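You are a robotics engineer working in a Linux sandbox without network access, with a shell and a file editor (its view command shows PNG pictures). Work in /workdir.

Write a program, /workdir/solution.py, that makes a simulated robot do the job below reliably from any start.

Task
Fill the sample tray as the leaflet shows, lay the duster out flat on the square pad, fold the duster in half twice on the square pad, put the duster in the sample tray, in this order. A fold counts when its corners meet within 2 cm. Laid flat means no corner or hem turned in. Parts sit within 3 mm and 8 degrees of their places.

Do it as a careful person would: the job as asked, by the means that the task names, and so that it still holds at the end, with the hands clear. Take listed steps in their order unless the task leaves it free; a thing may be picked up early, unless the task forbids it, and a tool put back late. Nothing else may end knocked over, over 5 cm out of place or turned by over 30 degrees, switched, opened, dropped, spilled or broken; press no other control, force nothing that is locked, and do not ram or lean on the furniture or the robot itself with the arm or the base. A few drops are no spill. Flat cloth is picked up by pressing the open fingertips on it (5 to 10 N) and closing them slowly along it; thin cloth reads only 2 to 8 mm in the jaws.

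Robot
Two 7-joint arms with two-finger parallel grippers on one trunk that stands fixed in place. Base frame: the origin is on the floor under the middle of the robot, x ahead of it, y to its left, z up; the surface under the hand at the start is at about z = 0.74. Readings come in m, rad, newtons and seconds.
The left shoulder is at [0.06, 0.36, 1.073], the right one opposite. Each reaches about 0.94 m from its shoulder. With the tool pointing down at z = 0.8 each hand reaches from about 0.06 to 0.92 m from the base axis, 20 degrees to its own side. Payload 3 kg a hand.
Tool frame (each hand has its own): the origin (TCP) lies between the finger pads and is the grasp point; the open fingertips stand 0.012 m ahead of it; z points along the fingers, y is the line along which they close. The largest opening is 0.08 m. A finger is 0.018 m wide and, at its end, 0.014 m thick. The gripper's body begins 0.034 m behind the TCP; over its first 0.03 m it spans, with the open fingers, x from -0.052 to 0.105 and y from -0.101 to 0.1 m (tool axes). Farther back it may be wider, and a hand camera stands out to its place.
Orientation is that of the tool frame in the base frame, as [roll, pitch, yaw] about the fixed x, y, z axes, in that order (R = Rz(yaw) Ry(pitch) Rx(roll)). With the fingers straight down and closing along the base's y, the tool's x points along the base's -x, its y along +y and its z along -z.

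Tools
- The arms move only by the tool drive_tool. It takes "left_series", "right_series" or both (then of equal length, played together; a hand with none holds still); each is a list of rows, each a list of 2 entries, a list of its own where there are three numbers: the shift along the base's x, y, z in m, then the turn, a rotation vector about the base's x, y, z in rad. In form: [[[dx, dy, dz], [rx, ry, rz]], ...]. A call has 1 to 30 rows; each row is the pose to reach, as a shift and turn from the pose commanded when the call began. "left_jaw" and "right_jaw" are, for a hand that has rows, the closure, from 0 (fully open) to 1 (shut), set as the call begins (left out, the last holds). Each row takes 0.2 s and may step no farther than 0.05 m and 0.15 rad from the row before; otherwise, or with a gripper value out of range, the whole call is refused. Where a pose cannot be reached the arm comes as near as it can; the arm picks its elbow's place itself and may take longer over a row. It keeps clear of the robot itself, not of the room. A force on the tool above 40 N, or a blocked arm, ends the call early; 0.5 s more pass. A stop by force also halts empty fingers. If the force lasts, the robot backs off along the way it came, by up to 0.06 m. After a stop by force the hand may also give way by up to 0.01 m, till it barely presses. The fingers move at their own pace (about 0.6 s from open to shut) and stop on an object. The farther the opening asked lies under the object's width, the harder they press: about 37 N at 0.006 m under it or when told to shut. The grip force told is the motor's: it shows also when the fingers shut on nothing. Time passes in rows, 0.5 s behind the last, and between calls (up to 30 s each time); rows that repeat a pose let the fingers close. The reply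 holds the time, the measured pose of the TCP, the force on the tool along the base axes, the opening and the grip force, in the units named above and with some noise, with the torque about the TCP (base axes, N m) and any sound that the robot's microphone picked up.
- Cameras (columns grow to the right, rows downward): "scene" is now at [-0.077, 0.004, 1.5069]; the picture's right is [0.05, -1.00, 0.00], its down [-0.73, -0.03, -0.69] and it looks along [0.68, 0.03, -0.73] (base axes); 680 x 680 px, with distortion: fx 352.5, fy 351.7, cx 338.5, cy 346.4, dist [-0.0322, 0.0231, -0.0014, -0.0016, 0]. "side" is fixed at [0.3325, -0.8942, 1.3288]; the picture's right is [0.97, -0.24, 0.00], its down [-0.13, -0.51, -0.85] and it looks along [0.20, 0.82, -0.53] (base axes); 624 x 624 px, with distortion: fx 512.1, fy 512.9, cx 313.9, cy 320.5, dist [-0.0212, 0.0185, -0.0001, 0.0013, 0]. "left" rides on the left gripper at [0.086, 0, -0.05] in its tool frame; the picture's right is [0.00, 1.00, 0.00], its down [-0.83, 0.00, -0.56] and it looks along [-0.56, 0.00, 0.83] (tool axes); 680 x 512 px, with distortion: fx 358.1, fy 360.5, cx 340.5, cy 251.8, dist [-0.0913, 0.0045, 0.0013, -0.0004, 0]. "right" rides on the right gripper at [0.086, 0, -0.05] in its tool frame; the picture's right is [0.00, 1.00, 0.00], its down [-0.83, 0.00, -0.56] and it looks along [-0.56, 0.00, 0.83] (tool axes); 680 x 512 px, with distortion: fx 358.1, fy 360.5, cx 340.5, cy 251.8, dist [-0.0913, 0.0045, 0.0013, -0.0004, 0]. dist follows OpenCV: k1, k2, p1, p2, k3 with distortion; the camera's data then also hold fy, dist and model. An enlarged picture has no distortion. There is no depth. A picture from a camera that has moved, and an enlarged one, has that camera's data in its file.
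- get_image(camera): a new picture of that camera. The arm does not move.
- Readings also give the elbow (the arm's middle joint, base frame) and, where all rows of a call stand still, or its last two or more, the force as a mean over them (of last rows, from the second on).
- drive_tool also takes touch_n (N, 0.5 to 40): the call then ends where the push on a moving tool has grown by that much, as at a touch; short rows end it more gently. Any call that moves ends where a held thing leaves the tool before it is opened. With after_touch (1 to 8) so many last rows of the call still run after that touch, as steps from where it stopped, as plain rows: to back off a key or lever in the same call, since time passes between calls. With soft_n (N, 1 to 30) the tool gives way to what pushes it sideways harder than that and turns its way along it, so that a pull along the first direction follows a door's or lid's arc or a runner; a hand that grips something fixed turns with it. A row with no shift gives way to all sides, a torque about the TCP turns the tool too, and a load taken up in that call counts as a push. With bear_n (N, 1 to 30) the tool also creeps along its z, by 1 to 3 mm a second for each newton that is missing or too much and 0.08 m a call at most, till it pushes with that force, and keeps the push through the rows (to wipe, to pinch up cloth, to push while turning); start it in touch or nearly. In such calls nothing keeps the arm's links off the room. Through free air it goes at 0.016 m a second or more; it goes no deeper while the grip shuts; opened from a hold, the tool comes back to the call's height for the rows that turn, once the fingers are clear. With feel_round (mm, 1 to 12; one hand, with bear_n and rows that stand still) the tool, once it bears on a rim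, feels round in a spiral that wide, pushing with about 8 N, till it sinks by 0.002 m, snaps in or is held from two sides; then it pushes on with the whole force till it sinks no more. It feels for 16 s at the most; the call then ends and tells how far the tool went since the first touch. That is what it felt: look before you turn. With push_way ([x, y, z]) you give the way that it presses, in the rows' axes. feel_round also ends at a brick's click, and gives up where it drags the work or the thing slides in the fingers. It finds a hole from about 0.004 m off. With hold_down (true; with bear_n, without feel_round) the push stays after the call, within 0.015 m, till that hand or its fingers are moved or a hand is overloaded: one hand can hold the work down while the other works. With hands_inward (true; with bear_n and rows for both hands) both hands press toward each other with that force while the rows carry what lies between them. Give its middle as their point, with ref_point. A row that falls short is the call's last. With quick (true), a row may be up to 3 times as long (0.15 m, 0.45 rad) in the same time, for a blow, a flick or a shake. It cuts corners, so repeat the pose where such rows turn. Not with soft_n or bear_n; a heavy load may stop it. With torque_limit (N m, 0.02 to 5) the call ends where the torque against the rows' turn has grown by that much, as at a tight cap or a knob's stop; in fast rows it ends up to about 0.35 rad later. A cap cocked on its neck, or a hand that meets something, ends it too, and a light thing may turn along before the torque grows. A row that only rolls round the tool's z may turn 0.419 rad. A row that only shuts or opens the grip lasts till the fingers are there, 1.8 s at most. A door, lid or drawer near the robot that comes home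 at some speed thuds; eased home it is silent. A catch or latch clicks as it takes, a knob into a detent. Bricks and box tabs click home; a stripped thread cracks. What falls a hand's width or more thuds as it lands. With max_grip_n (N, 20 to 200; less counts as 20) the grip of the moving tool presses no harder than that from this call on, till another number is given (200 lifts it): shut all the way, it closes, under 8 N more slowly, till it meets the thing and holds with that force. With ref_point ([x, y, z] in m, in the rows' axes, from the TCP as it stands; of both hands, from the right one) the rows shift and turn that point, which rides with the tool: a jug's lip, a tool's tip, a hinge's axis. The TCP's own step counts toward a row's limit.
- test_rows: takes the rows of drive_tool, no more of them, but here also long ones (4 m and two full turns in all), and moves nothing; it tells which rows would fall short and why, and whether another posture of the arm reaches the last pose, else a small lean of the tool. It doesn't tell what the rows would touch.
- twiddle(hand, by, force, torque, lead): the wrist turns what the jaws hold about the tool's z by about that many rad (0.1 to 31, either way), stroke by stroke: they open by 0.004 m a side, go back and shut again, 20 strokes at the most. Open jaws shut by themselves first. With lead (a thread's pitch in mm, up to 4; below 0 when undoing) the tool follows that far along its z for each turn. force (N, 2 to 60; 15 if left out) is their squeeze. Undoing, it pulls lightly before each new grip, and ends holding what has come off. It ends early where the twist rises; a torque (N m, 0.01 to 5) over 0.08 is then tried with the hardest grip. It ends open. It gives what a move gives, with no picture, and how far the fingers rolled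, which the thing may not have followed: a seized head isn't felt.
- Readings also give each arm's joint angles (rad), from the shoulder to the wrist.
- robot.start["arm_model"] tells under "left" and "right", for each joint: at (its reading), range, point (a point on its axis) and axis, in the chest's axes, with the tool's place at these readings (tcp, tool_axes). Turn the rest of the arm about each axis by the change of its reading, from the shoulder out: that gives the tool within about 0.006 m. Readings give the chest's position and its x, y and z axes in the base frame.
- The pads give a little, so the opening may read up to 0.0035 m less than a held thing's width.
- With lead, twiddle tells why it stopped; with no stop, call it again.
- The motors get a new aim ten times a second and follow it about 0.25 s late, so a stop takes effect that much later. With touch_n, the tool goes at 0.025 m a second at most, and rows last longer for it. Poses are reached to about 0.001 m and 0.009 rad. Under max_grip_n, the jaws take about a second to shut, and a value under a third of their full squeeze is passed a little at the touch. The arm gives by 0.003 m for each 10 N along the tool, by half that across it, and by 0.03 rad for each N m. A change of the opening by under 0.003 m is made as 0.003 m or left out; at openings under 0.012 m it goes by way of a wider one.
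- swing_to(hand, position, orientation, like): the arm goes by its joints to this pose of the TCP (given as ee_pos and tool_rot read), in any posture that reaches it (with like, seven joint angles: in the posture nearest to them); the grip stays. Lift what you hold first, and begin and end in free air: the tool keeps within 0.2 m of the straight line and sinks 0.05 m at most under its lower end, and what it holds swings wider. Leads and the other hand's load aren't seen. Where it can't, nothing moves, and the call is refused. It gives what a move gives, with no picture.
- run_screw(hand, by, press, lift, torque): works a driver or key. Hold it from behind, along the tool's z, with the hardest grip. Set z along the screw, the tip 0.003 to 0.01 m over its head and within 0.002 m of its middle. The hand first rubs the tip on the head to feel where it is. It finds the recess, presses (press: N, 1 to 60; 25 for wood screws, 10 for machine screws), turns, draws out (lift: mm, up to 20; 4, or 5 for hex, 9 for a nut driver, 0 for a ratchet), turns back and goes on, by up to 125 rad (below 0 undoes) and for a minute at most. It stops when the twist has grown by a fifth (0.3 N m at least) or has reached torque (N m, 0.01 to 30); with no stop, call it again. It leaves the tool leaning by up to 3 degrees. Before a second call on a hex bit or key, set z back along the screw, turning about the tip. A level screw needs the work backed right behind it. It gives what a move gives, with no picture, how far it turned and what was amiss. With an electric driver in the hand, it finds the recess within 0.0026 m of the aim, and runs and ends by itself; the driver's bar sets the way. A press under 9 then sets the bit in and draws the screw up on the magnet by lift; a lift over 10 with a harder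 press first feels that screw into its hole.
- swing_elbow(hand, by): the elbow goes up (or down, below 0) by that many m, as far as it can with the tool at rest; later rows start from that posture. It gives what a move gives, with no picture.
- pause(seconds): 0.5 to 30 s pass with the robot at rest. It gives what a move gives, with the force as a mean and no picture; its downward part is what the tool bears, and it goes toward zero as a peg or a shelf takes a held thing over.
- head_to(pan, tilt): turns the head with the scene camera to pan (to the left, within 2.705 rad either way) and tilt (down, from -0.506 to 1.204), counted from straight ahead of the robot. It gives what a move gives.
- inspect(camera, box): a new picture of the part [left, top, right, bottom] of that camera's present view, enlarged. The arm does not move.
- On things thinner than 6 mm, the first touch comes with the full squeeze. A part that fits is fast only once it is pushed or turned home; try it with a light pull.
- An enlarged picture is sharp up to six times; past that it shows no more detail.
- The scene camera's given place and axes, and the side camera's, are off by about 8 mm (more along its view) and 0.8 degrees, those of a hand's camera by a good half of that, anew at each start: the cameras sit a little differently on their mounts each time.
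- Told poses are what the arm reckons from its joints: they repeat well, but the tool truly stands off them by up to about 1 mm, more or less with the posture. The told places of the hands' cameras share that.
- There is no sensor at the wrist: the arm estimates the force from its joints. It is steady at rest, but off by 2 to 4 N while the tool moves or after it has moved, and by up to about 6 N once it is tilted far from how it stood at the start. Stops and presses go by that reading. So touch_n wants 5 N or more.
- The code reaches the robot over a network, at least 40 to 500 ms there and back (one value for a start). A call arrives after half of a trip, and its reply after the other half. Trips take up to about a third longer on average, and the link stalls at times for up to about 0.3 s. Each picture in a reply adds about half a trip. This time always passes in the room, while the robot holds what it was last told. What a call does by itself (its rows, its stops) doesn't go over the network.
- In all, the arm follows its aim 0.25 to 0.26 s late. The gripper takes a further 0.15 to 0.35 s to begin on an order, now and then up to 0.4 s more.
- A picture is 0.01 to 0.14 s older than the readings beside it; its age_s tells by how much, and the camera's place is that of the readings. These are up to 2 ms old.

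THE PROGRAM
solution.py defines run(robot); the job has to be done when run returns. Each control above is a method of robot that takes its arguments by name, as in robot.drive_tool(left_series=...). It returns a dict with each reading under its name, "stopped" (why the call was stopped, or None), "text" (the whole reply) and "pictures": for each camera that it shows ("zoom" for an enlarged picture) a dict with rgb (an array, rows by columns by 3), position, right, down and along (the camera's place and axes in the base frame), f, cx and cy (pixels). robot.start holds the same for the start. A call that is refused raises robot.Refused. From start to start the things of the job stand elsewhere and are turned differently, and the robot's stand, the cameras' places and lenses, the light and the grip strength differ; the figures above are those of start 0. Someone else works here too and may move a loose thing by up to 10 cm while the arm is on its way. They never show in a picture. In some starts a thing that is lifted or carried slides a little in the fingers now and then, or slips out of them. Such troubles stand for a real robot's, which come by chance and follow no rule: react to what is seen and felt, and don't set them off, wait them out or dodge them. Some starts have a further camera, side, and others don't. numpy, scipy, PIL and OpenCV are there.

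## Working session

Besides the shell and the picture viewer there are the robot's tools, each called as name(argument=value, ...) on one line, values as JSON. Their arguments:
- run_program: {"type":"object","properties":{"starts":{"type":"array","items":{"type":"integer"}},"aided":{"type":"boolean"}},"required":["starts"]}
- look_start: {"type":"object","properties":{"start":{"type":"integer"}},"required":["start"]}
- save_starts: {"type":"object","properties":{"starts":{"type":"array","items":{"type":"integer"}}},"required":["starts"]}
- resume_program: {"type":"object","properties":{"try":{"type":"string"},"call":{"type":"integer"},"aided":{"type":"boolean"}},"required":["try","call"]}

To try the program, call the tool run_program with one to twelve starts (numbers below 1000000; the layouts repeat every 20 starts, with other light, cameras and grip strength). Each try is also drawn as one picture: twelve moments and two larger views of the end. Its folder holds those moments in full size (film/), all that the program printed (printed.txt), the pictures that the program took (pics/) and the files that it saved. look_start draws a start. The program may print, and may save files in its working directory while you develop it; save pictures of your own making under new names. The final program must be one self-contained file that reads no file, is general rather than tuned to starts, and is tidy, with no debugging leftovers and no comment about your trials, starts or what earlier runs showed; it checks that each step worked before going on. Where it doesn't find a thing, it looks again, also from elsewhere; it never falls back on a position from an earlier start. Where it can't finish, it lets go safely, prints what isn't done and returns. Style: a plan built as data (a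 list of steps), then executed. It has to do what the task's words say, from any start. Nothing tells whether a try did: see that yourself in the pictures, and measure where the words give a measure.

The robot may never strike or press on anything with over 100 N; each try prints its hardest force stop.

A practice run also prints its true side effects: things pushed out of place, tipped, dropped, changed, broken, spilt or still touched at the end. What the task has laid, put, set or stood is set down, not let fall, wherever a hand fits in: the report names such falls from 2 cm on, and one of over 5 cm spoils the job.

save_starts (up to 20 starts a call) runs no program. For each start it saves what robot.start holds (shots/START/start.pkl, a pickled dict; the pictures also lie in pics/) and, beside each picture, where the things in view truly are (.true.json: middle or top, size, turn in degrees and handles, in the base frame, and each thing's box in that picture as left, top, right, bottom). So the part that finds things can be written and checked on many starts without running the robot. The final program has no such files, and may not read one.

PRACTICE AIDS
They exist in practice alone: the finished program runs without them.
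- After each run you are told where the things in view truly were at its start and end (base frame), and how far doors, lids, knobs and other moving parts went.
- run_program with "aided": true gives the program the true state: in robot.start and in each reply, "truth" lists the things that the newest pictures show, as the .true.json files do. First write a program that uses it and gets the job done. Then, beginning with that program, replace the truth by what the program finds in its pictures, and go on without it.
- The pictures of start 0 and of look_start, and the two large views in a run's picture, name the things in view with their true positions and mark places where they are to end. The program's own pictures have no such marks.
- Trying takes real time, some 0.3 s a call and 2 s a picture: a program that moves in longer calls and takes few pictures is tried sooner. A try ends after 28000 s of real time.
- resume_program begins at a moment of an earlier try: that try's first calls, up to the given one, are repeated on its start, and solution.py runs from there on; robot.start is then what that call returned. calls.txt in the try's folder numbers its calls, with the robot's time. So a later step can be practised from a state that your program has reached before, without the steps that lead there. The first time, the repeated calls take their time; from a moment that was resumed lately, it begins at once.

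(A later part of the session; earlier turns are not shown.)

View /workdir/view/a.png

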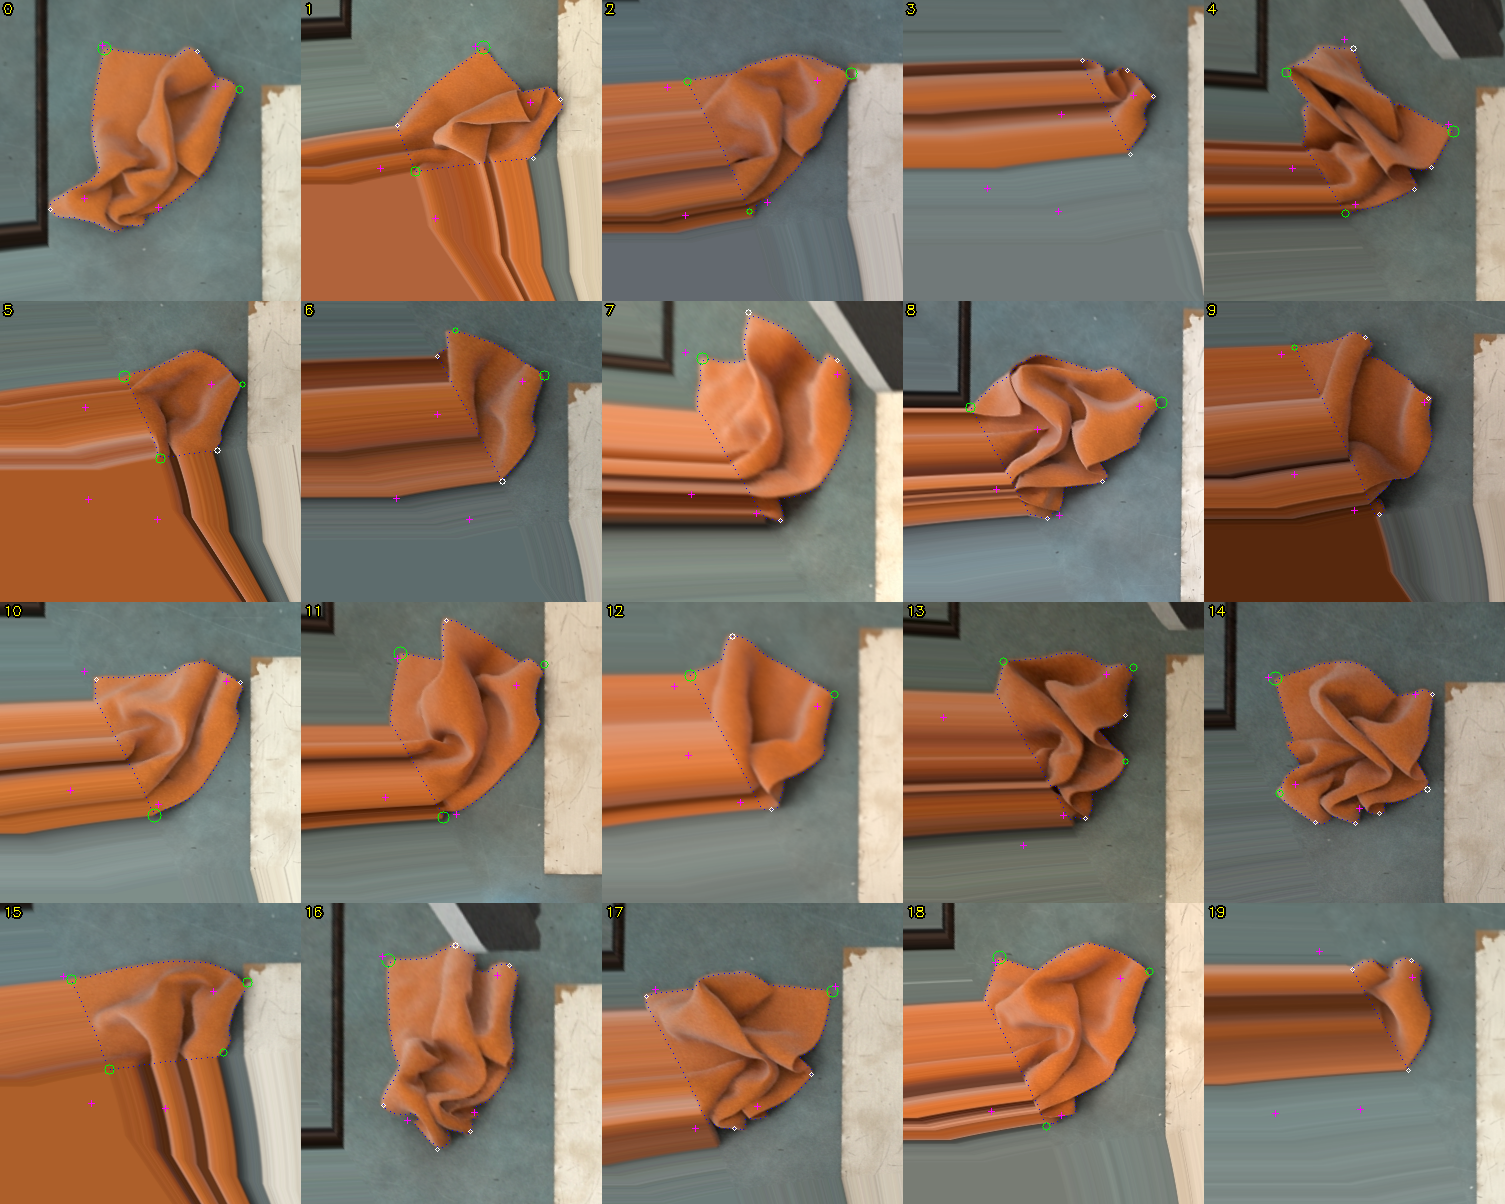

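run_program(starts=[0,3,5,6,7,8,10,11], aided=true)

```text
start 0: the program ran to its end; ended at 144 s after 78 calls; force stops 2, the hardest at 40 N; side effects: none; picture: runs/007_start0/film.png
truly, at the start (base frame, m): gold sample reflector middle [0.425, -0.36, 0.754], turned -36.0 degrees; white sample reflector middle [0.524, -0.363, 0.754], turned -171.0 degrees; silver sample reflector middle [0.629, -0.297, 0.754], turned -92.0 degrees; brown sample reflector middle [0.779, -0.44, 0.754], turned -75.0 degrees; black sample reflector middle [0.79, -0.361, 0.754], turned -107.0 degrees; blue sample lens middle [0.816, -0.209, 0.751], turned 6.0 degrees; pink sample lens middle [0.667, -0.404, 0.751], turned 147.0 degrees; red sample lens middle [0.707, -0.334, 0.751], turned 170.0 degrees; purple sample lens middle [0.43, -0.474, 0.751], turned 30.0 degrees; yellow sample lens middle [0.508, -0.426, 0.751], turned 78.0 degrees; green sample lens middle [0.795, -0.297, 0.751], turned 84.0 degrees; duster middle [0.693, 0.518, 0.754], its own corners [[0.639, 0.593, 0.741], [0.629, 0.509, 0.741], [0.766, 0.445, 0.742], [0.812, 0.573, 0.741]], 36% lying open; square pad top [0.6, 0.225, 0.742], turned -90.0 degrees; sample tray top [0.667, -0.11, 0.745], turned -90.0 degrees; sample tray middle [0.6, -0.11, 0.754], turned -90.0 degrees
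truly, at the end (base frame, m): gold sample reflector middle [0.425, -0.36, 0.754], turned -36.0 degrees; white sample reflector middle [0.524, -0.363, 0.754], turned -171.0 degrees; silver sample reflector middle [0.629, -0.297, 0.754], turned -92.0 degrees; brown sample reflector middle [0.779, -0.44, 0.754], turned -75.0 degrees; black sample reflector middle [0.79, -0.361, 0.754], turned -107.0 degrees; blue sample lens middle [0.816, -0.209, 0.751], turned 6.0 degrees; pink sample lens middle [0.667, -0.404, 0.751], turned 147.0 degrees; red sample lens middle [0.707, -0.334, 0.751], turned 170.0 degrees; purple sample lens middle [0.43, -0.474, 0.751], turned 30.0 degrees; yellow sample lens middle [0.508, -0.426, 0.751], turned 78.0 degrees; green sample lens middle [0.795, -0.297, 0.751], turned 84.0 degrees; duster middle [0.553, 0.441, 0.749], its own corners [[0.604, 0.338, 0.743], [0.534, 0.383, 0.743], [0.499, 0.435, 0.741], [0.503, 0.442, 0.743]], 23% lying open; square pad top [0.6, 0.225, 0.742], turned -90.0 degrees; sample tray top [0.409, 0.408, 0.746], turned -177.0 degrees; sample tray middle [0.405, 0.474, 0.755], turned -177.0 degrees

start 3: the program ran to its end; ended at 169 s after 88 calls; force stops 0; side effects: none; picture: runs/007_start3/film.png
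truly, at the start (base frame, m): gold sample reflector middle [0.486, -0.447, 0.754], turned -140.0 degrees; white sample reflector middle [0.514, -0.619, 0.754], turned 155.0 degrees; silver sample reflector middle [0.61, -0.456, 0.754], turned 102.0 degrees; brown sample reflector middle [0.707, -0.509, 0.754], turned -25.0 degrees; black sample reflector middle [0.908, -0.576, 0.754], turned -153.0 degrees; blue sample lens middle [0.523, -0.508, 0.751], turned -23.0 degrees; pink sample lens middle [0.554, -0.45, 0.751], turned -90.0 degrees; red sample lens middle [0.431, -0.515, 0.751], turned -137.0 degrees; purple sample lens middle [0.615, -0.526, 0.751], turned -101.0 degrees; yellow sample lens middle [0.789, -0.503, 0.751], turned 169.0 degrees; green sample lens middle [0.634, -0.589, 0.751], turned 126.0 degrees; duster middle [0.604, 0.394, 0.754], its own corners [[0.561, 0.469, 0.741], [0.535, 0.389, 0.741], [0.667, 0.304, 0.741], [0.645, 0.385, 0.759]], 34% lying open; square pad top [0.6, 0.075, 0.742], turned -90.0 degrees; sample tray top [0.667, -0.26, 0.745], turned -90.0 degrees; sample tray middle [0.6, -0.26, 0.754], turned -90.0 degrees
truly, at the end (base frame, m): gold sample reflector middle [0.486, -0.447, 0.754], turned -140.0 degrees; white sample reflector middle [0.514, -0.619, 0.754], turned 155.0 degrees; silver sample reflector middle [0.61, -0.456, 0.754], turned 102.0 degrees; brown sample reflector middle [0.707, -0.509, 0.754], turned -25.0 degrees; black sample reflector middle [0.908, -0.576, 0.754], turned -153.0 degrees; blue sample lens middle [0.523, -0.508, 0.751], turned -23.0 degrees; pink sample lens middle [0.554, -0.45, 0.751], turned -90.0 degrees; red sample lens middle [0.431, -0.515, 0.751], turned -137.0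 degrees; purple sample lens middle [0.615, -0.526, 0.751], turned -101.0 degrees; yellow sample lens middle [0.789, -0.503, 0.751], turned 169.0 degrees; green sample lens middle [0.634, -0.589, 0.751], turned 126.0 degrees; duster middle [0.571, 0.089, 0.746], its own corners [[0.686, 0.228, 0.743], [0.461, 0.202, 0.743], [0.491, -0.051, 0.744], [0.698, -0.036, 0.743]], 84% lying open; square pad top [0.6, 0.075, 0.742], turned -90.0 degrees; sample tray top [0.667, -0.26, 0.745], turned -90.0 degrees; sample tray middle [0.6, -0.26, 0.754], turned -90.0 degrees; sample tray leaflet middle [0.941, -0.289, 0.873], turned -85.0 degrees

start 5: the program ran to its end; ended at 122 s after 81 calls; force stops 0; side effects: none; picture: runs/007_start5/film.png
truly, at the start (base frame, m): gold sample reflector middle [0.662, -0.368, 0.754], turned -24.0 degrees; white sample reflector middle [0.564, -0.459, 0.754], turned 171.0 degrees; silver sample reflector middle [0.474, -0.375, 0.754], turned 46.0 degrees; brown sample reflector middle [0.493, -0.476, 0.754], turned -20.0 degrees; black sample reflector middle [0.553, -0.37, 0.754], turned -75.0 degrees; blue sample lens middle [0.528, -0.556, 0.751], turned 13.0 degrees; pink sample lens middle [0.312, -0.359, 0.751], turned 172.0 degrees; red sample lens middle [0.409, -0.381, 0.751], turned -80.0 degrees; purple sample lens middle [0.414, -0.431, 0.751], turned 4.0 degrees; yellow sample lens middle [0.585, -0.535, 0.751], turned -35.0 degrees; green sample lens middle [0.732, -0.387, 0.751], turned -2.0 degrees; duster middle [0.439, 0.455, 0.754], its own corners [[0.385, 0.526, 0.741], [0.363, 0.448, 0.741], [0.515, 0.386, 0.741], [0.49, 0.529, 0.741]], 39% lying open; square pad top [0.45,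 0.175, 0.742], turned -90.0 degrees; sample tray top [0.517, -0.16, 0.745], turned -90.0 degrees; sample tray middle [0.45, -0.16, 0.754], turned -90.0 degrees; sample tray leaflet middle [0.78, -0.094, 0.873], turned -102.0 degrees
truly, at the end (base frame, m): gold sample reflector middle [0.662, -0.368, 0.754], turned -24.0 degrees; white sample reflector middle [0.564, -0.459, 0.754], turned 171.0 degrees; silver sample reflector middle [0.474, -0.375, 0.754], turned 46.0 degrees; brown sample reflector middle [0.493, -0.476, 0.754], turned -20.0 degrees; black sample reflector middle [0.553, -0.37, 0.754], turned -75.0 degrees; blue sample lens middle [0.528, -0.556, 0.751], turned 13.0 degrees; pink sample lens middle [0.312, -0.359, 0.751], turned 172.0 degrees; red sample lens middle [0.409, -0.381, 0.751], turned -80.0 degrees; purple sample lens middle [0.414, -0.431, 0.751], turned 4.0 degrees; yellow sample lens middle [0.585, -0.535, 0.751], turned -35.0 degrees; green sample lens middle [0.732, -0.387, 0.751], turned -2.0 degrees; duster middle [0.429, 0.18, 0.746], its own corners [[0.567, 0.309, 0.743], [0.538, 0.047, 0.743], [0.299, 0.061, 0.751], [0.312, 0.307, 0.743]], 86% lying open; square pad top [0.45, 0.175, 0.742], turned -90.0 degrees; sample tray top [0.517, -0.16, 0.745], turned -90.0 degrees; sample tray middle [0.45, -0.16, 0.754], turned -90.0 degrees; sample tray leaflet middle [0.78, -0.094, 0.873], turned -102.0 degrees
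EXC   try: fn(Spy(robot))
         ~~^^^^^^^^^^^^
  File "solution.py", line 935, in run
    shape=look_at_duster(job,near); robot.cloth(f'look{i}')
  File "solution.py", line 727, in look_at_duster
    raise Trouble("the duster cannot be seen whole")
<run_path>.Trouble: the duster cannot be seen whole

start 6: the program ran to its end; ended at 224 s after 96 calls; force stops 0; side effects: none; picture: runs/007_start6/film.png
truly, at the start (base frame, m): gold sample reflector middle [0.518, -0.546, 0.754], turned -168.0 degrees; white sample reflector middle [0.451, -0.338, 0.754], turned -7.0 degrees; silver sample reflector middle [0.53, -0.448, 0.754], turned 41.0 degrees; brown sample reflector middle [0.664, -0.529, 0.754], turned 33.0 degrees; black sample reflector middle [0.694, -0.379, 0.754], turned -6.0 degrees; blue sample lens middle [0.427, -0.431, 0.751], turned -57.0 degrees; pink sample lens middle [0.532, -0.363, 0.751], turned -107.0 degrees; red sample lens middle [0.339, -0.449, 0.751], turned -4.0 degrees; purple sample lens middle [0.354, -0.385, 0.751], turned 97.0 degrees; yellow sample lens middle [0.389, -0.337, 0.751], turned -97.0 degrees; green sample lens middle [0.606, -0.384, 0.751], turned 66.0 degrees; duster middle [0.594, 0.476, 0.753], its own corners [[0.541, 0.539, 0.741], [0.518, 0.456, 0.742], [0.674, 0.396, 0.741], [0.636, 0.492, 0.748]], 39% lying open; square pad top [0.5, 0.175, 0.742], turned -90.0 degrees; sample tray top [0.567, -0.16, 0.745], turned -90.0 degrees; sample tray middle [0.5, -0.16, 0.754], turned -90.0 degrees; sample tray leaflet middle [0.856, -0.18, 0.873], turned -86.0 degrees
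truly, at the end (base frame, m): gold sample reflector middle [0.518, -0.546, 0.754], turned -168.0 degrees; white sample reflector middle [0.451, -0.338, 0.754], turned -7.0 degrees; silver sample reflector middle [0.53, -0.448, 0.754], turned 41.0 degrees; brown sample reflector middle [0.664, -0.529, 0.754], turned 33.0 degrees; black sample reflector middle [0.694, -0.379, 0.754], turned -6.0 degrees; blue sample lens middle [0.427, -0.431, 0.751], turned -57.0 degrees; pink sample lens middle [0.532, -0.363, 0.751], turned -107.0 degrees; red sample lens middle [0.339, -0.449, 0.751], turned -4.0 degrees; purple sample lens middle [0.354, -0.385, 0.751], turned 97.0 degrees; yellow sample lens middle [0.389, -0.337, 0.751], turned -97.0 degrees; green sample lens middle [0.606, -0.384, 0.751], turned 66.0 degrees; duster middle [0.523, 0.182, 0.747], its own corners [[0.442, 0.314, 0.744], [0.59, 0.307, 0.745], [0.647, 0.05, 0.745], [0.4, 0.054, 0.743]], 80% lying open; square pad top [0.5, 0.175, 0.742], turned -90.0 degrees; sample tray top [0.567, -0.16, 0.745], turned -90.0 degrees; sample tray middle [0.5, -0.16, 0.754], turned -90.0 degrees

start 7: the program ran to its end; ended at 173 s after 90 calls; force stops 0; side effects: none; picture: runs/007_start7/film.png
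truly, at the start (base frame, m): gold sample reflector middle [0.659, -0.483, 0.754], turned -38.0 degrees; white sample reflector middle [0.581, -0.412, 0.754], turned -178.0 degrees; silver sample reflector middle [0.67, -0.411, 0.754], turned 2.0 degrees; brown sample reflector middle [0.752, -0.504, 0.754], turned -116.0 degrees; black sample reflector middle [0.772, -0.576, 0.754], turned 33.0 degrees; blue sample lens middle [0.861, -0.372, 0.751], turned -32.0 degrees; pink sample lens middle [0.536, -0.612, 0.751], turned 116.0 degrees; red sample lens middle [0.488, -0.448, 0.751], turned 12.0 degrees; purple sample lens middle [0.726, -0.4, 0.751], turned 127.0 degrees; yellow sample lens middle [0.526, -0.539, 0.751], turned 51.0 degrees; green sample lens middle [0.822, -0.47, 0.751], turned -4.0 degrees; duster middle [0.685, 0.425, 0.755], its own corners [[0.637, 0.495, 0.741], [0.615, 0.421, 0.741], [0.773, 0.329, 0.741], [0.798, 0.502, 0.742]], 45% lying open; square pad top [0.65, 0.125, 0.742], turned -90.0 degrees; sample tray top [0.717, -0.21, 0.745], turned -90.0 degrees; sample tray middle [0.65, -0.21, 0.754], turned -90.0 degrees
truly, at the end (base frame, m): gold sample reflector middle [0.659, -0.483, 0.754], turned -38.0 degrees; white sample reflector middle [0.581, -0.412, 0.754], turned -178.0 degrees; silver sample reflector middle [0.67, -0.411, 0.754], turned 2.0 degrees; brown sample reflector middle [0.752, -0.504, 0.754], turned -116.0 degrees; black sample reflector middle [0.772, -0.576, 0.754], turned 33.0 degrees; blue sample lens middle [0.861, -0.372, 0.751], turned -32.0 degrees; pink sample lens middle [0.536, -0.612, 0.751], turned 116.0 degrees; red sample lens middle [0.488, -0.448, 0.751], turned 12.0 degrees; purple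 sample lens middle [0.726, -0.4, 0.751], turned 127.0 degrees; yellow sample lens middle [0.526, -0.539, 0.751], turned 51.0 degrees; green sample lens middle [0.822, -0.47, 0.751], turned -4.0 degrees; duster middle [0.618, 0.12, 0.748], its own corners [[0.68, -0.006, 0.743], [0.544, 0.034, 0.743], [0.504, 0.194, 0.749], [0.753, 0.185, 0.745]], 62% lying open; square pad top [0.65, 0.125, 0.742], turned -90.0 degrees; sample tray top [0.717, -0.21, 0.745], turned -90.0 degrees; sample tray middle [0.65, -0.21, 0.754], turned -90.0 degrees

start 8: the program ran to its end; ended at 186 s after 88 calls; force stops 0; side effects: none; picture: runs/007_start8/film.png
truly, at the start (base frame, m): gold sample reflector middle [0.54, -0.456, 0.754], turned 112.0 degrees; white sample reflector middle [0.571, -0.535, 0.754], turned -15.0 degrees; silver sample reflector middle [0.784, -0.476, 0.754], turned -99.0 degrees; brown sample reflector middle [0.46, -0.578, 0.754], turned -107.0 degrees; black sample reflector middle [0.72, -0.457, 0.754], turned 15.0 degrees; blue sample lens middle [0.507, -0.512, 0.751], turned -179.0 degrees; pink sample lens middle [0.472, -0.462, 0.751], turned 83.0 degrees; red sample lens middle [0.664, -0.521, 0.751], turned -85.0 degrees; purple sample lens middle [0.657, -0.47, 0.751], turned 98.0 degrees; yellow sample lens middle [0.811, -0.596, 0.751], turned 148.0 degrees; green sample lens middle [0.809, -0.351, 0.751], turned -125.0 degrees; duster middle [0.607, 0.392, 0.755], its own corners [[0.565, 0.457, 0.741], [0.535, 0.386, 0.741], [0.658, 0.295, 0.742], [0.633, 0.411, 0.758]], 37% lying open; square pad top [0.6, 0.075, 0.742], turned -90.0 degrees; sample tray top [0.667, -0.26, 0.745], turned -90.0 degrees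; sample tray middle [0.6, -0.26, 0.754], turned -90.0 degrees
truly, at the end (base frame, m): gold sample reflector middle [0.54, -0.456, 0.754], turned 112.0 degrees; white sample reflector middle [0.571, -0.535, 0.754], turned -15.0 degrees; silver sample reflector middle [0.784, -0.476, 0.754], turned -99.0 degrees; brown sample reflector middle [0.46, -0.578, 0.754], turned -107.0 degrees; black sample reflector middle [0.72, -0.457, 0.754], turned 15.0 degrees; blue sample lens middle [0.507, -0.512, 0.751], turned -179.0 degrees; pink sample lens middle [0.472, -0.462, 0.751], turned 83.0 degrees; red sample lens middle [0.664, -0.521, 0.751], turned -85.0 degrees; purple sample lens middle [0.657, -0.47, 0.751], turned 98.0 degrees; yellow sample lens middle [0.811, -0.596, 0.751], turned 148.0 degrees; green sample lens middle [0.809, -0.351, 0.751], turned -125.0 degrees; duster middle [0.579, 0.081, 0.746], its own corners [[0.505, -0.059, 0.743], [0.513, 0.205, 0.744], [0.682, 0.217, 0.753], [0.7, -0.048, 0.743]], 78% lying open; square pad top [0.6, 0.075, 0.742], turned -90.0 degrees; sample tray top [0.667, -0.26, 0.745], turned -90.0 degrees; sample tray middle [0.6, -0.26, 0.754], turned -90.0 degrees

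start 10: the program ran to its end; ended at 173 s after 88 calls; force stops 0; side effects: none; picture: runs/007_start10/film.png
truly, at the start (base frame, m): gold sample reflector middle [0.471, -0.571, 0.754], turned 68.0 degrees; white sample reflector middle [0.452, -0.386, 0.754], turned -6.0 degrees; silver sample reflector middle [0.486, -0.483, 0.754], turned -15.0 degrees; brown sample reflector middle [0.573, -0.569, 0.754], turned -80.0 degrees; black sample reflector middle [0.526, -0.41, 0.754], turned 75.0 degrees; blue sample lens middle [0.393, -0.5, 0.751], turned -168.0 degrees; pink sample lens middle [0.712, -0.486, 0.751], turned -154.0 degrees; red sample lens middle [0.284, -0.575, 0.751], turned 152.0 degrees; purple sample lens middle [0.621, -0.484, 0.751], turned -177.0 degrees; yellow sample lens middle [0.309, -0.458, 0.751], turned -21.0 degrees; green sample lens middle [0.378, -0.438, 0.751], turned 17.0 degrees; duster middle [0.503, 0.403, 0.757], its own corners [[0.461, 0.494, 0.741], [0.445, 0.395, 0.741], [0.584, 0.317, 0.741], [0.595, 0.478, 0.741]], 35% lying open; square pad top [0.45, 0.125, 0.742], turned -90.0 degrees; sample tray top [0.517, -0.21, 0.745], turned -90.0 degrees; sample tray middle [0.45, -0.21, 0.754], turned -90.0 degrees; sample tray leaflet middle [0.782, -0.198, 0.873], turned -101.0 degrees
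truly, at the end (base frame, m): gold sample reflector middle [0.471, -0.571, 0.754], turned 68.0 degrees; white sample reflector middle [0.452, -0.386, 0.754], turned -6.0 degrees; silver sample reflector middle [0.486, -0.483, 0.754], turned -15.0 degrees; brown sample reflector middle [0.573, -0.569, 0.754], turned -80.0 degrees; black sample reflector middle [0.526, -0.41, 0.754], turned 75.0 degrees; blue sample lens middle [0.393, -0.5, 0.751], turned -168.0 degrees; red sample lens middle [0.284, -0.575, 0.751], turned 152.0 degrees; purple sample lens middle [0.621, -0.484, 0.751], turned -177.0 degrees; yellow sample lens middle [0.309, -0.458, 0.751], turned -21.0 degrees; green sample lens middle [0.378, -0.438, 0.751], turned 17.0 degrees; duster middle [0.497, 0.118, 0.746], its own corners [[0.431, 0.246, 0.743], [0.431, -0.005, 0.743], [0.506, -0.008, 0.743], [0.53, 0.257, 0.744]], 61% lying open; square pad top [0.45, 0.125, 0.742], turned -90.0 degrees; sample tray top [0.517, -0.21, 0.745], turned -90.0 degrees; sample tray middle [0.45, -0.21, 0.754], turned -90.0 degrees; sample tray leaflet middle [0.782, -0.198, 0.873], turned -101.0 degrees

start 11: the program ran to its end; ended at 46 s after 22 calls; force stops 0; side effects: none; picture: runs/007_start11/film.png
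truly, at the start (base frame, m): gold sample reflector middle [0.49, -0.545, 0.754], turned 99.0 degrees; white sample reflector middle [0.678, -0.72, 0.754], turned 157.0 degrees; silver sample reflector middle [0.561, -0.74, 0.754], turned 34.0 degrees; brown sample reflector middle [0.769, -0.7, 0.754], turned -94.0 degrees; black sample reflector middle [0.641, -0.634, 0.754], turned -49.0 degrees; blue sample lens middle [0.528, -0.605, 0.751], turned 145.0 degrees; pink sample lens middle [0.433, -0.588, 0.751], turned 96.0 degrees; red sample lens middle [0.449, -0.643, 0.751], turned 15.0 degrees; purple sample lens middle [0.622, -0.568, 0.751], turned 154.0 degrees; yellow sample lens middle [0.7, -0.64, 0.751], turned -108.0 degrees; green sample lens middle [0.455, -0.699, 0.751], turned -101.0 degrees; duster middle [0.574, 0.249, 0.753], its own corners [[0.523, 0.324, 0.741], [0.504, 0.244, 0.741], [0.651, 0.176, 0.741], [0.681, 0.311, 0.741]], 39% lying open; square pad top [0.6, -0.025, 0.742], turned -90.0 degrees; sample tray top [0.667, -0.36, 0.745], turned -90.0 degrees; sample tray middle [0.6, -0.36, 0.754], turned -90.0 degrees
truly, at the end (base frame, m): gold sample reflector middle [0.49, -0.545, 0.754], turned 99.0 degrees; white sample reflector middle [0.678, -0.72, 0.754], turned 157.0 degrees; silver sample reflector middle [0.561, -0.74, 0.754], turned 34.0 degrees; brown sample reflector middle [0.769, -0.7, 0.754], turned -94.0 degrees; black sample reflector middle [0.641, -0.634, 0.754], turned -49.0 degrees; blue sample lens middle [0.528, -0.605, 0.751], turned 145.0 degrees; pink sample lens middle [0.433, -0.588, 0.751], turned 96.0 degrees; red sample lens middle [0.449, -0.643, 0.751], turned 15.0 degrees; purple sample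 lens middle [0.622, -0.568, 0.751], turned 154.0 degrees; yellow sample lens middle [0.7, -0.64, 0.751], turned -108.0 degrees; green sample lens middle [0.455, -0.699, 0.751], turned -101.0 degrees; duster middle [0.574, 0.249, 0.753], its own corners [[0.523, 0.324, 0.741], [0.504, 0.244, 0.741], [0.651, 0.176, 0.741], [0.681, 0.311, 0.741]], 39% lying open; square pad top [0.6, -0.025, 0.742], turned -90.0 degrees; sample tray top [0.667, -0.36, 0.745], turned -90.0 degrees; sample tray middle [0.6, -0.36, 0.754], turned -90.0 degrees
EXC , 0.15), ((0.10, -0.03), 0.36, -1.5, 0.15)))
        ^^^^^^^^^^^^^^^^^^^^^^^^^^^^^^^^^^^^^^^^^^^^^^^^^^^^^^^^^^^^^^^^^^^^^^^
  File "solution.py", line 578, in sight_marks
    raise Trouble(f"the views of the {hand} camera do not agree")
<run_path>.Trouble: the views of the left camera do not agree
```

```bash
cd /workdir/runs && cut -c1-260 007_start0/log.txt | sed -n '20,140p' | grep -v get_image | cut -c1-250 | head -90
```

```text
   [21] t=37.7 drive_tool {'left_jaw': 0.0} Lx5 [0.7337, 0.1955, 1.0143] F[-1.9, -0.2, 0.0] o=0.08/0.0
frames [ 0.601  -0.1098  0.0012] [0.6007 0.2254 0.0031] [ 0.902  -0.148   0.0698] {'left': array([ 0.0051, -0.0003,  0.0071, -0.0014, -0.0049, -0.0023]), 'right': array([ 0.0027,  0.0001,  0.0052, -0.0103, -0.0015,  0.0001]), 'scene': array([0., 0., 
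   [23] t=40.7 drive_tool {'left_jaw': 0.0, 'right_jaw': 0.0} Lx10 [0.7523, 0.4712, 1.1035] F[0.3, -1.6, 1.5] o=0.08/0.0 Rx10 [0.5205, -0.194, 0.9501] F[-0.3, 0.7, -0.1] o=0.08/0.2
  TRUE look0 open 0.36 top 0.789 [[0.639, 0.593, 0.741], [0.629, 0.509, 0.741], [0.766, 0.445, 0.742], [0.812, 0.573, 0.741]] d01,12,23,30,02,13 [0.085, 0.151, 0.136, 0.174, 0.195, 0.194]
  SHAPE 0.32 [(array([0.6668, 0.4579]), 0.0), (array([0.7632, 0.4221]), 0.29), (array([0.8109, 0.5745]), 0.9), (array([0.6108, 0.6055]), 0.01)]
TRAIL
   [25] t=43.0 drive_tool {'left_jaw': 0.562} Lx7 [0.7878, 0.4865, 0.8149] F[-1.0, 1.0, 0.8] o=0.0348/0.1
   [26] t=44.9 drive_tool {} Lx3 [0.7869, 0.4855, 0.7588] F[-0.4, 0.9, 1.4] o=0.0348/0.0
   [27] t=46.3 drive_tool {'bear_n': 7} Lx4 [0.7871, 0.4857, 0.7553] F[-3.0, -0.4, 5.6] o=0.0349/0.2
   [28] t=48.0 drive_tool {'bear_n': 7, 'left_jaw': 1.0} Lx2 [0.7878, 0.4858, 0.7551] F[-3.0, -0.3, 7.5] o=0.0015/37.0
   [29] t=49.2 drive_tool {'left_jaw': 1.0} Lx3 [0.7872, 0.4857, 0.7811] F[-0.4, 0.1, 0.7] o=0.0013/36.8
   [30] t=55.0 drive_tool {} Lx26 [0.5196, 0.1052, 1.1505] F[-2.3, 1.1, -0.4] o=0.0013/36.9
   [31] t=56.1 drive_tool {} Lx20 [0.5201, 0.1554, 1.0794] F[-1.0, -0.9, 0.6] o=0.0/28.7 stopped in row 4 (left hand): the held thing left the tool; the commanded pose is now the measured one
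TROUBLE the duster slipped or the hands were stopped
   [32] t=58.2 drive_tool {'left_jaw': 0.562, 'right_jaw': 0.562} Lx2 [0.5202, 0.1557, 1.0797] F[1.3, -1.2, -0.8] o=0.035/0.0 Rx2 [0.5193, -0.195, 0.9497] F[0.5, 0.2, -0.5] o=0.0355/0.1
   [33] t=61.1 drive_tool {'left_jaw': 0.0, 'right_jaw': 0.0} Lx11 [0.3794, 0.6003, 1.0294] F[-0.4, 0.4, 1.7] o=0.08/0.1 Rx11 [0.3794, -0.6, 1.0302] F[0.6, 2.0, -1.2] o=0.0798/0.1
   [34] t=62.2 head_to {'pan': 0.0, 'tilt': 0.87}
   [36] t=66.4 drive_tool {'left_jaw': 0.0, 'right_jaw': 0.0} Lx14 [0.5885, 0.0457, 1.1021] F[-2.1, 0.0, 0.4] o=0.08/0.1 Rx14 [0.521, -0.3148, 0.951] F[-0.2, 0.4, -0.9] o=0.0798/0.1
  TRUE look1 open 0.26 top 0.792 [[0.55, 0.162, 0.744], [0.536, 0.128, 0.743], [0.494, 0.08, 0.746], [0.546, 0.047, 0.741]] d01,12,23,30,02,13 [0.037, 0.064, 0.062, 0.115, 0.099, 0.082]
  SHAPE 0.23 [(array([0.4554, 0.1063]), 0.51), (array([0.5183, 0.0167]), 0.76), (array([0.5933, 0.021 ]), 0.61), (array([0.606 , 0.1627]), 0.04), (array([0.5603, 0.1945]), 0.3)]
TRAIL
   [38] t=69.8 drive_tool {'left_jaw': 0.562} Lx13 [0.5776, 0.034, 0.8156] F[-0.2, -1.1, 1.2] o=0.0353/0.0
   [39] t=71.0 drive_tool {} Lx3 [0.578, 0.0341, 0.7588] F[-0.8, 0.9, 2.8] o=0.0353/0.2
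   [40] t=72.4 drive_tool {'bear_n': 7} Lx4 [0.5777, 0.0344, 0.7581] F[-1.5, 1.5, 6.7] o=0.0354/0.6
   [41] t=78.1 drive_tool {'bear_n': 7, 'left_jaw': 1.0} Lx2 [0.5775, 0.0308, 0.7584] F[-0.6, -6.5, 4.4] o=0.008/37.3
   [42] t=79.3 drive_tool {'left_jaw': 1.0} Lx3 [0.5764, 0.0349, 0.7827] F[-1.9, -0.2, -5.6] o=0.0081/36.7
   [43] t=85.3 drive_tool {} Lx27 [0.5214, 0.1052, 1.1512] F[1.3, 0.1, -7.7] o=0.0161/36.4
   [44] t=89.8 drive_tool {} Lx20 [0.5195, 0.4952, 0.7853] F[-0.2, -3.5, -4.8] o=0.01/37.1
  TRUE kite open 0.2 top 0.796 [[0.601, 0.339, 0.744], [0.523, 0.384, 0.745], [0.491, 0.435, 0.745], [0.495, 0.442, 0.744]] d01,12,23,30,02,13 [0.09, 0.06, 0.008, 0.148, 0.146, 0.064]
   [45] t=92.8 drive_tool {'right_jaw': 0.0} Rx12 [0.5192, 0.1933, 0.9522] F[-0.8, -0.6, -0.2] o=0.0798/0.0
TROUBLE the trail's tip is out of reach
   [47] t=95.9 drive_tool {'left_jaw': 0.562, 'right_jaw': 0.562} Lx2 [0.5192, 0.495, 0.7857] F[0.7, 1.5, 1.7] o=0.0353/0.2 Rx2 [0.5194, 0.1934, 0.9511] F[0.4, -0.2, 0.8] o=0.0348/0.0
   [48] t=96.7 drive_tool {} Lx1 [0.5179, 0.4951, 0.8151] F[-3.9, -0.1, -0.8] o=0.0357/2.4
   [49] t=97.6 drive_tool {} Lx2 [0.5198, 0.495, 0.8713] F[-1.0, -0.7, 1.1] o=0.0353/0.2
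   [50] t=101.8 drive_tool {'left_jaw': 0.0, 'right_jaw': 0.0} Lx18 [0.38, 0.6003, 1.0293] F[-2.3, 0.9, 0.8] o=0.08/0.0 Rx18 [0.3793, -0.601, 1.0301] F[0.1, 1.0, 1.0] o=0.08/0.1
   [51] t=102.8 head_to {'pan': 0.0, 'tilt': 0.87}
   [53] t=106.3 drive_tool {'left_jaw': 0.0, 'right_jaw': 0.0} Lx10 [0.6215, 0.3689, 1.1031] F[-2.2, -1.7, 0.7] o=0.08/0.1 Rx10 [0.5205, -0.1952, 0.9501] F[0.5, 2.1, 0.1] o=0.08/0.1
  TRUE look2 open 0.23 top 0.773 [[0.601, 0.338, 0.743], [0.523, 0.383, 0.743], [0.491, 0.436, 0.741], [0.495, 0.442, 0.743]] d01,12,23,30,02,13 [0.09, 0.062, 0.007, 0.148, 0.147, 0.065]
  SHAPE 0.13 [(array([0.533, 0.367]), 0.3), (array([0.6061, 0.3414]), 0.01), (array([0.5381, 0.5417]), 0.0)]
TRAIL
   [55] t=108.5 drive_tool {'left_jaw': 0.562} Lx7 [0.5455, 0.4557, 0.8149] F[-2.4, -1.3, 0.3] o=0.0347/0.0
   [56] t=110.1 drive_tool {} Lx3 [0.5499, 0.4582, 0.7872] F[-1.3, -1.1, 6.5] o=0.0347/0.1 stops so far: 1, the hardest at 40 N stopped in row 3 (left hand): the force on the tool passed its limit at 40 N (the readings are from after the stop); the c
   [57] t=111.5 drive_tool {'bear_n': 7} Lx4 [0.5497, 0.4582, 0.7873] F[-0.4, -0.4, 6.1] o=0.0344/0.0 stops so far: 1, the hardest at 40 N
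   [58] t=112.8 drive_tool {'bear_n': 7, 'left_jaw': 1.0} Lx2 [0.5476, 0.4581, 0.7869] F[-5.5, -0.6, 6.1] o=0.0/25.7 stops so far: 1, the hardest at 40 N
   [59] t=114.0 drive_tool {'left_jaw': 1.0} Lx3 [0.5488, 0.4577, 0.815] F[-0.4, -0.1, 0.8] o=0.0/25.8 stops so far: 1, the hardest at 40 N
TROUBLE the pinch took no cloth
   [60] t=116.5 drive_tool {'left_jaw': 0.562, 'right_jaw': 0.562} Lx2 [0.5487, 0.4576, 0.8152] F[-0.7, -0.3, 1.0] o=0.035/0.0 Rx2 [0.5205, -0.194, 0.9492] F[0.5, 0.2, 0.6] o=0.0347/0.1 stops so far: 1, the hardest at 40 N
   [61] t=117.7 drive_tool {} Lx2 [0.5486, 0.4577, 0.8703] F[0.5, -1.5, -0.2] o=0.035/0.0 stops so far: 1, the hardest at 40 N
   [62] t=120.2 drive_tool {'left_jaw': 0.0, 'right_jaw': 0.0} Lx10 [0.3803, 0.5999, 1.0302] F[0.7, -0.2, 0.5] o=0.0799/0.0 Rx10 [0.3799, -0.6006, 1.0304] F[0.5, 1.3, -0.1] o=0.08/0.1 stops so far: 1, the hardest at 40 N
   [63] t=121.3 head_to {'pan': 0.0, 'tilt': 0.87} stops so far: 1, the hardest at 40 N
   [65] t=124.8 drive_tool {'left_jaw': 0.0, 'right_jaw': 0.0} Lx10 [0.6248, 0.371, 1.1025] F[-2.5, 0.7, 1.1] o=0.0799/0.1 Rx10 [0.5202, -0.1951, 0.9499] F[0.0, 1.5, 0.7] o=0.08/0.1 stops so far: 1, the hardest at 40 N
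  TRUE look3 open 0.23 top 0.769 [[0.601, 0.338, 0.743], [0.528, 0.383, 0.743], [0.494, 0.436, 0.741], [0.498, 0.442, 0.743]] d01,12,23,30,02,13 [0.086, 0.063, 0.007, 0.146, 0.145, 0.066]
  SHAPE 0.13 [(array([0.5388, 0.3688]), 0.19), (array([0.6057, 0.3413]), 0.0), (array([0.5431, 0.541 ]), 0.0)]
TRAIL
   [67] t=127.8 drive_tool {'left_jaw': 0.562} Lx11 [0.5441, 0.5273, 0.8154] F[-1.0, 0.1, 0.2] o=0.0347/0.1 stops so far: 1, the hardest at 40 N
   [68] t=129.4 drive_tool {} Lx3 [0.5464, 0.5299, 0.7868] F[-0.7, -0.1, 5.8] o=0.0345/0.0 stops so far: 2, the hardest at 40 N stopped in row 3 (left hand): the force on the tool passed its limit at 40 N (the readings are from after the stop); the c
   [69] t=130.8 drive_tool {'bear_n': 7} Lx4 [0.5464, 0.5299, 0.7867] F[-0.9, -0.1, 7.1] o=0.0347/0.2 stops so far: 2, the hardest at 40 N
   [70] t=132.3 drive_tool {'bear_n': 7, 'left_jaw': 1.0} Lx2 [0.5466, 0.5275, 0.7866] F[0.3, -5.8, 7.5] o=0.0/28.8 stops so far: 2, the hardest at 40 N
   [71] t=133.5 drive_tool {'left_jaw': 1.0} Lx3 [0.5451, 0.5302, 0.8142] F[-2.5, 1.1, 1.8] o=0.0/28.5 stops so far: 2, the hardest at 40 N
TROUBLE the pinch took no cloth
   [72] t=136.0 drive_tool {'left_jaw': 0.562, 'right_jaw': 0.562} Lx2 [0.5451, 0.5301, 0.8142] F[-2.6, 0.9, 1.9] o=0.035/0.0 Rx2 [0.5203, -0.1943, 0.9506] F[-0.3, 0.1, 0.2] o=0.0351/0.1 stops so far: 2, the hardest at 40 N
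   [73] t=137.0 drive_tool {} Lx2 [0.5451, 0.5298, 0.8694] F[-1.9, -0.9, -0.4] o=0.035/0.1 stops so far: 2, the hardest at 40 N
   [74] t=139.7 drive_tool {'left_jaw': 0.0, 'right_jaw': 0.0} Lx10 [0.3796, 0.5993, 1.0315] F[0.4, -1.3, 0.6] o=0.08/0.2 Rx10 [0.3797, -0.6002, 1.0295] F[-2.2, 0.8, -0.1] o=0.0796/0.1 stops so far: 2, the hardest at 40 N
   [75] t=140.8 head_to {'pan': 0.0, 'tilt': 0.87} stops so far: 2, the hardest at 40 N
   [77] t=144.3 drive_tool {'left_jaw': 0.0, 'right_jaw': 0.0} Lx10 [0.63, 0.3712, 1.1024] F[-1.8, 0.2, -0.2] o=0.08/0.2 Rx10 [0.5206, -0.1957, 0.9506] F[-0.8, 1.6, 0.2] o=0.0796/0.0 stops so far: 2, the hardest at 40 N
  TRUE end open 0.23 top 0.769 [[0.604, 0.338, 0.743], [0.534, 0.383, 0.743], [0.499, 0.435, 0.741], [0.503, 0.442, 0.743]] d01,12,23,30,02,13 [0.083, 0.063, 0.008, 0.145, 0.143, 0.067]
real 420.99555253982544
```

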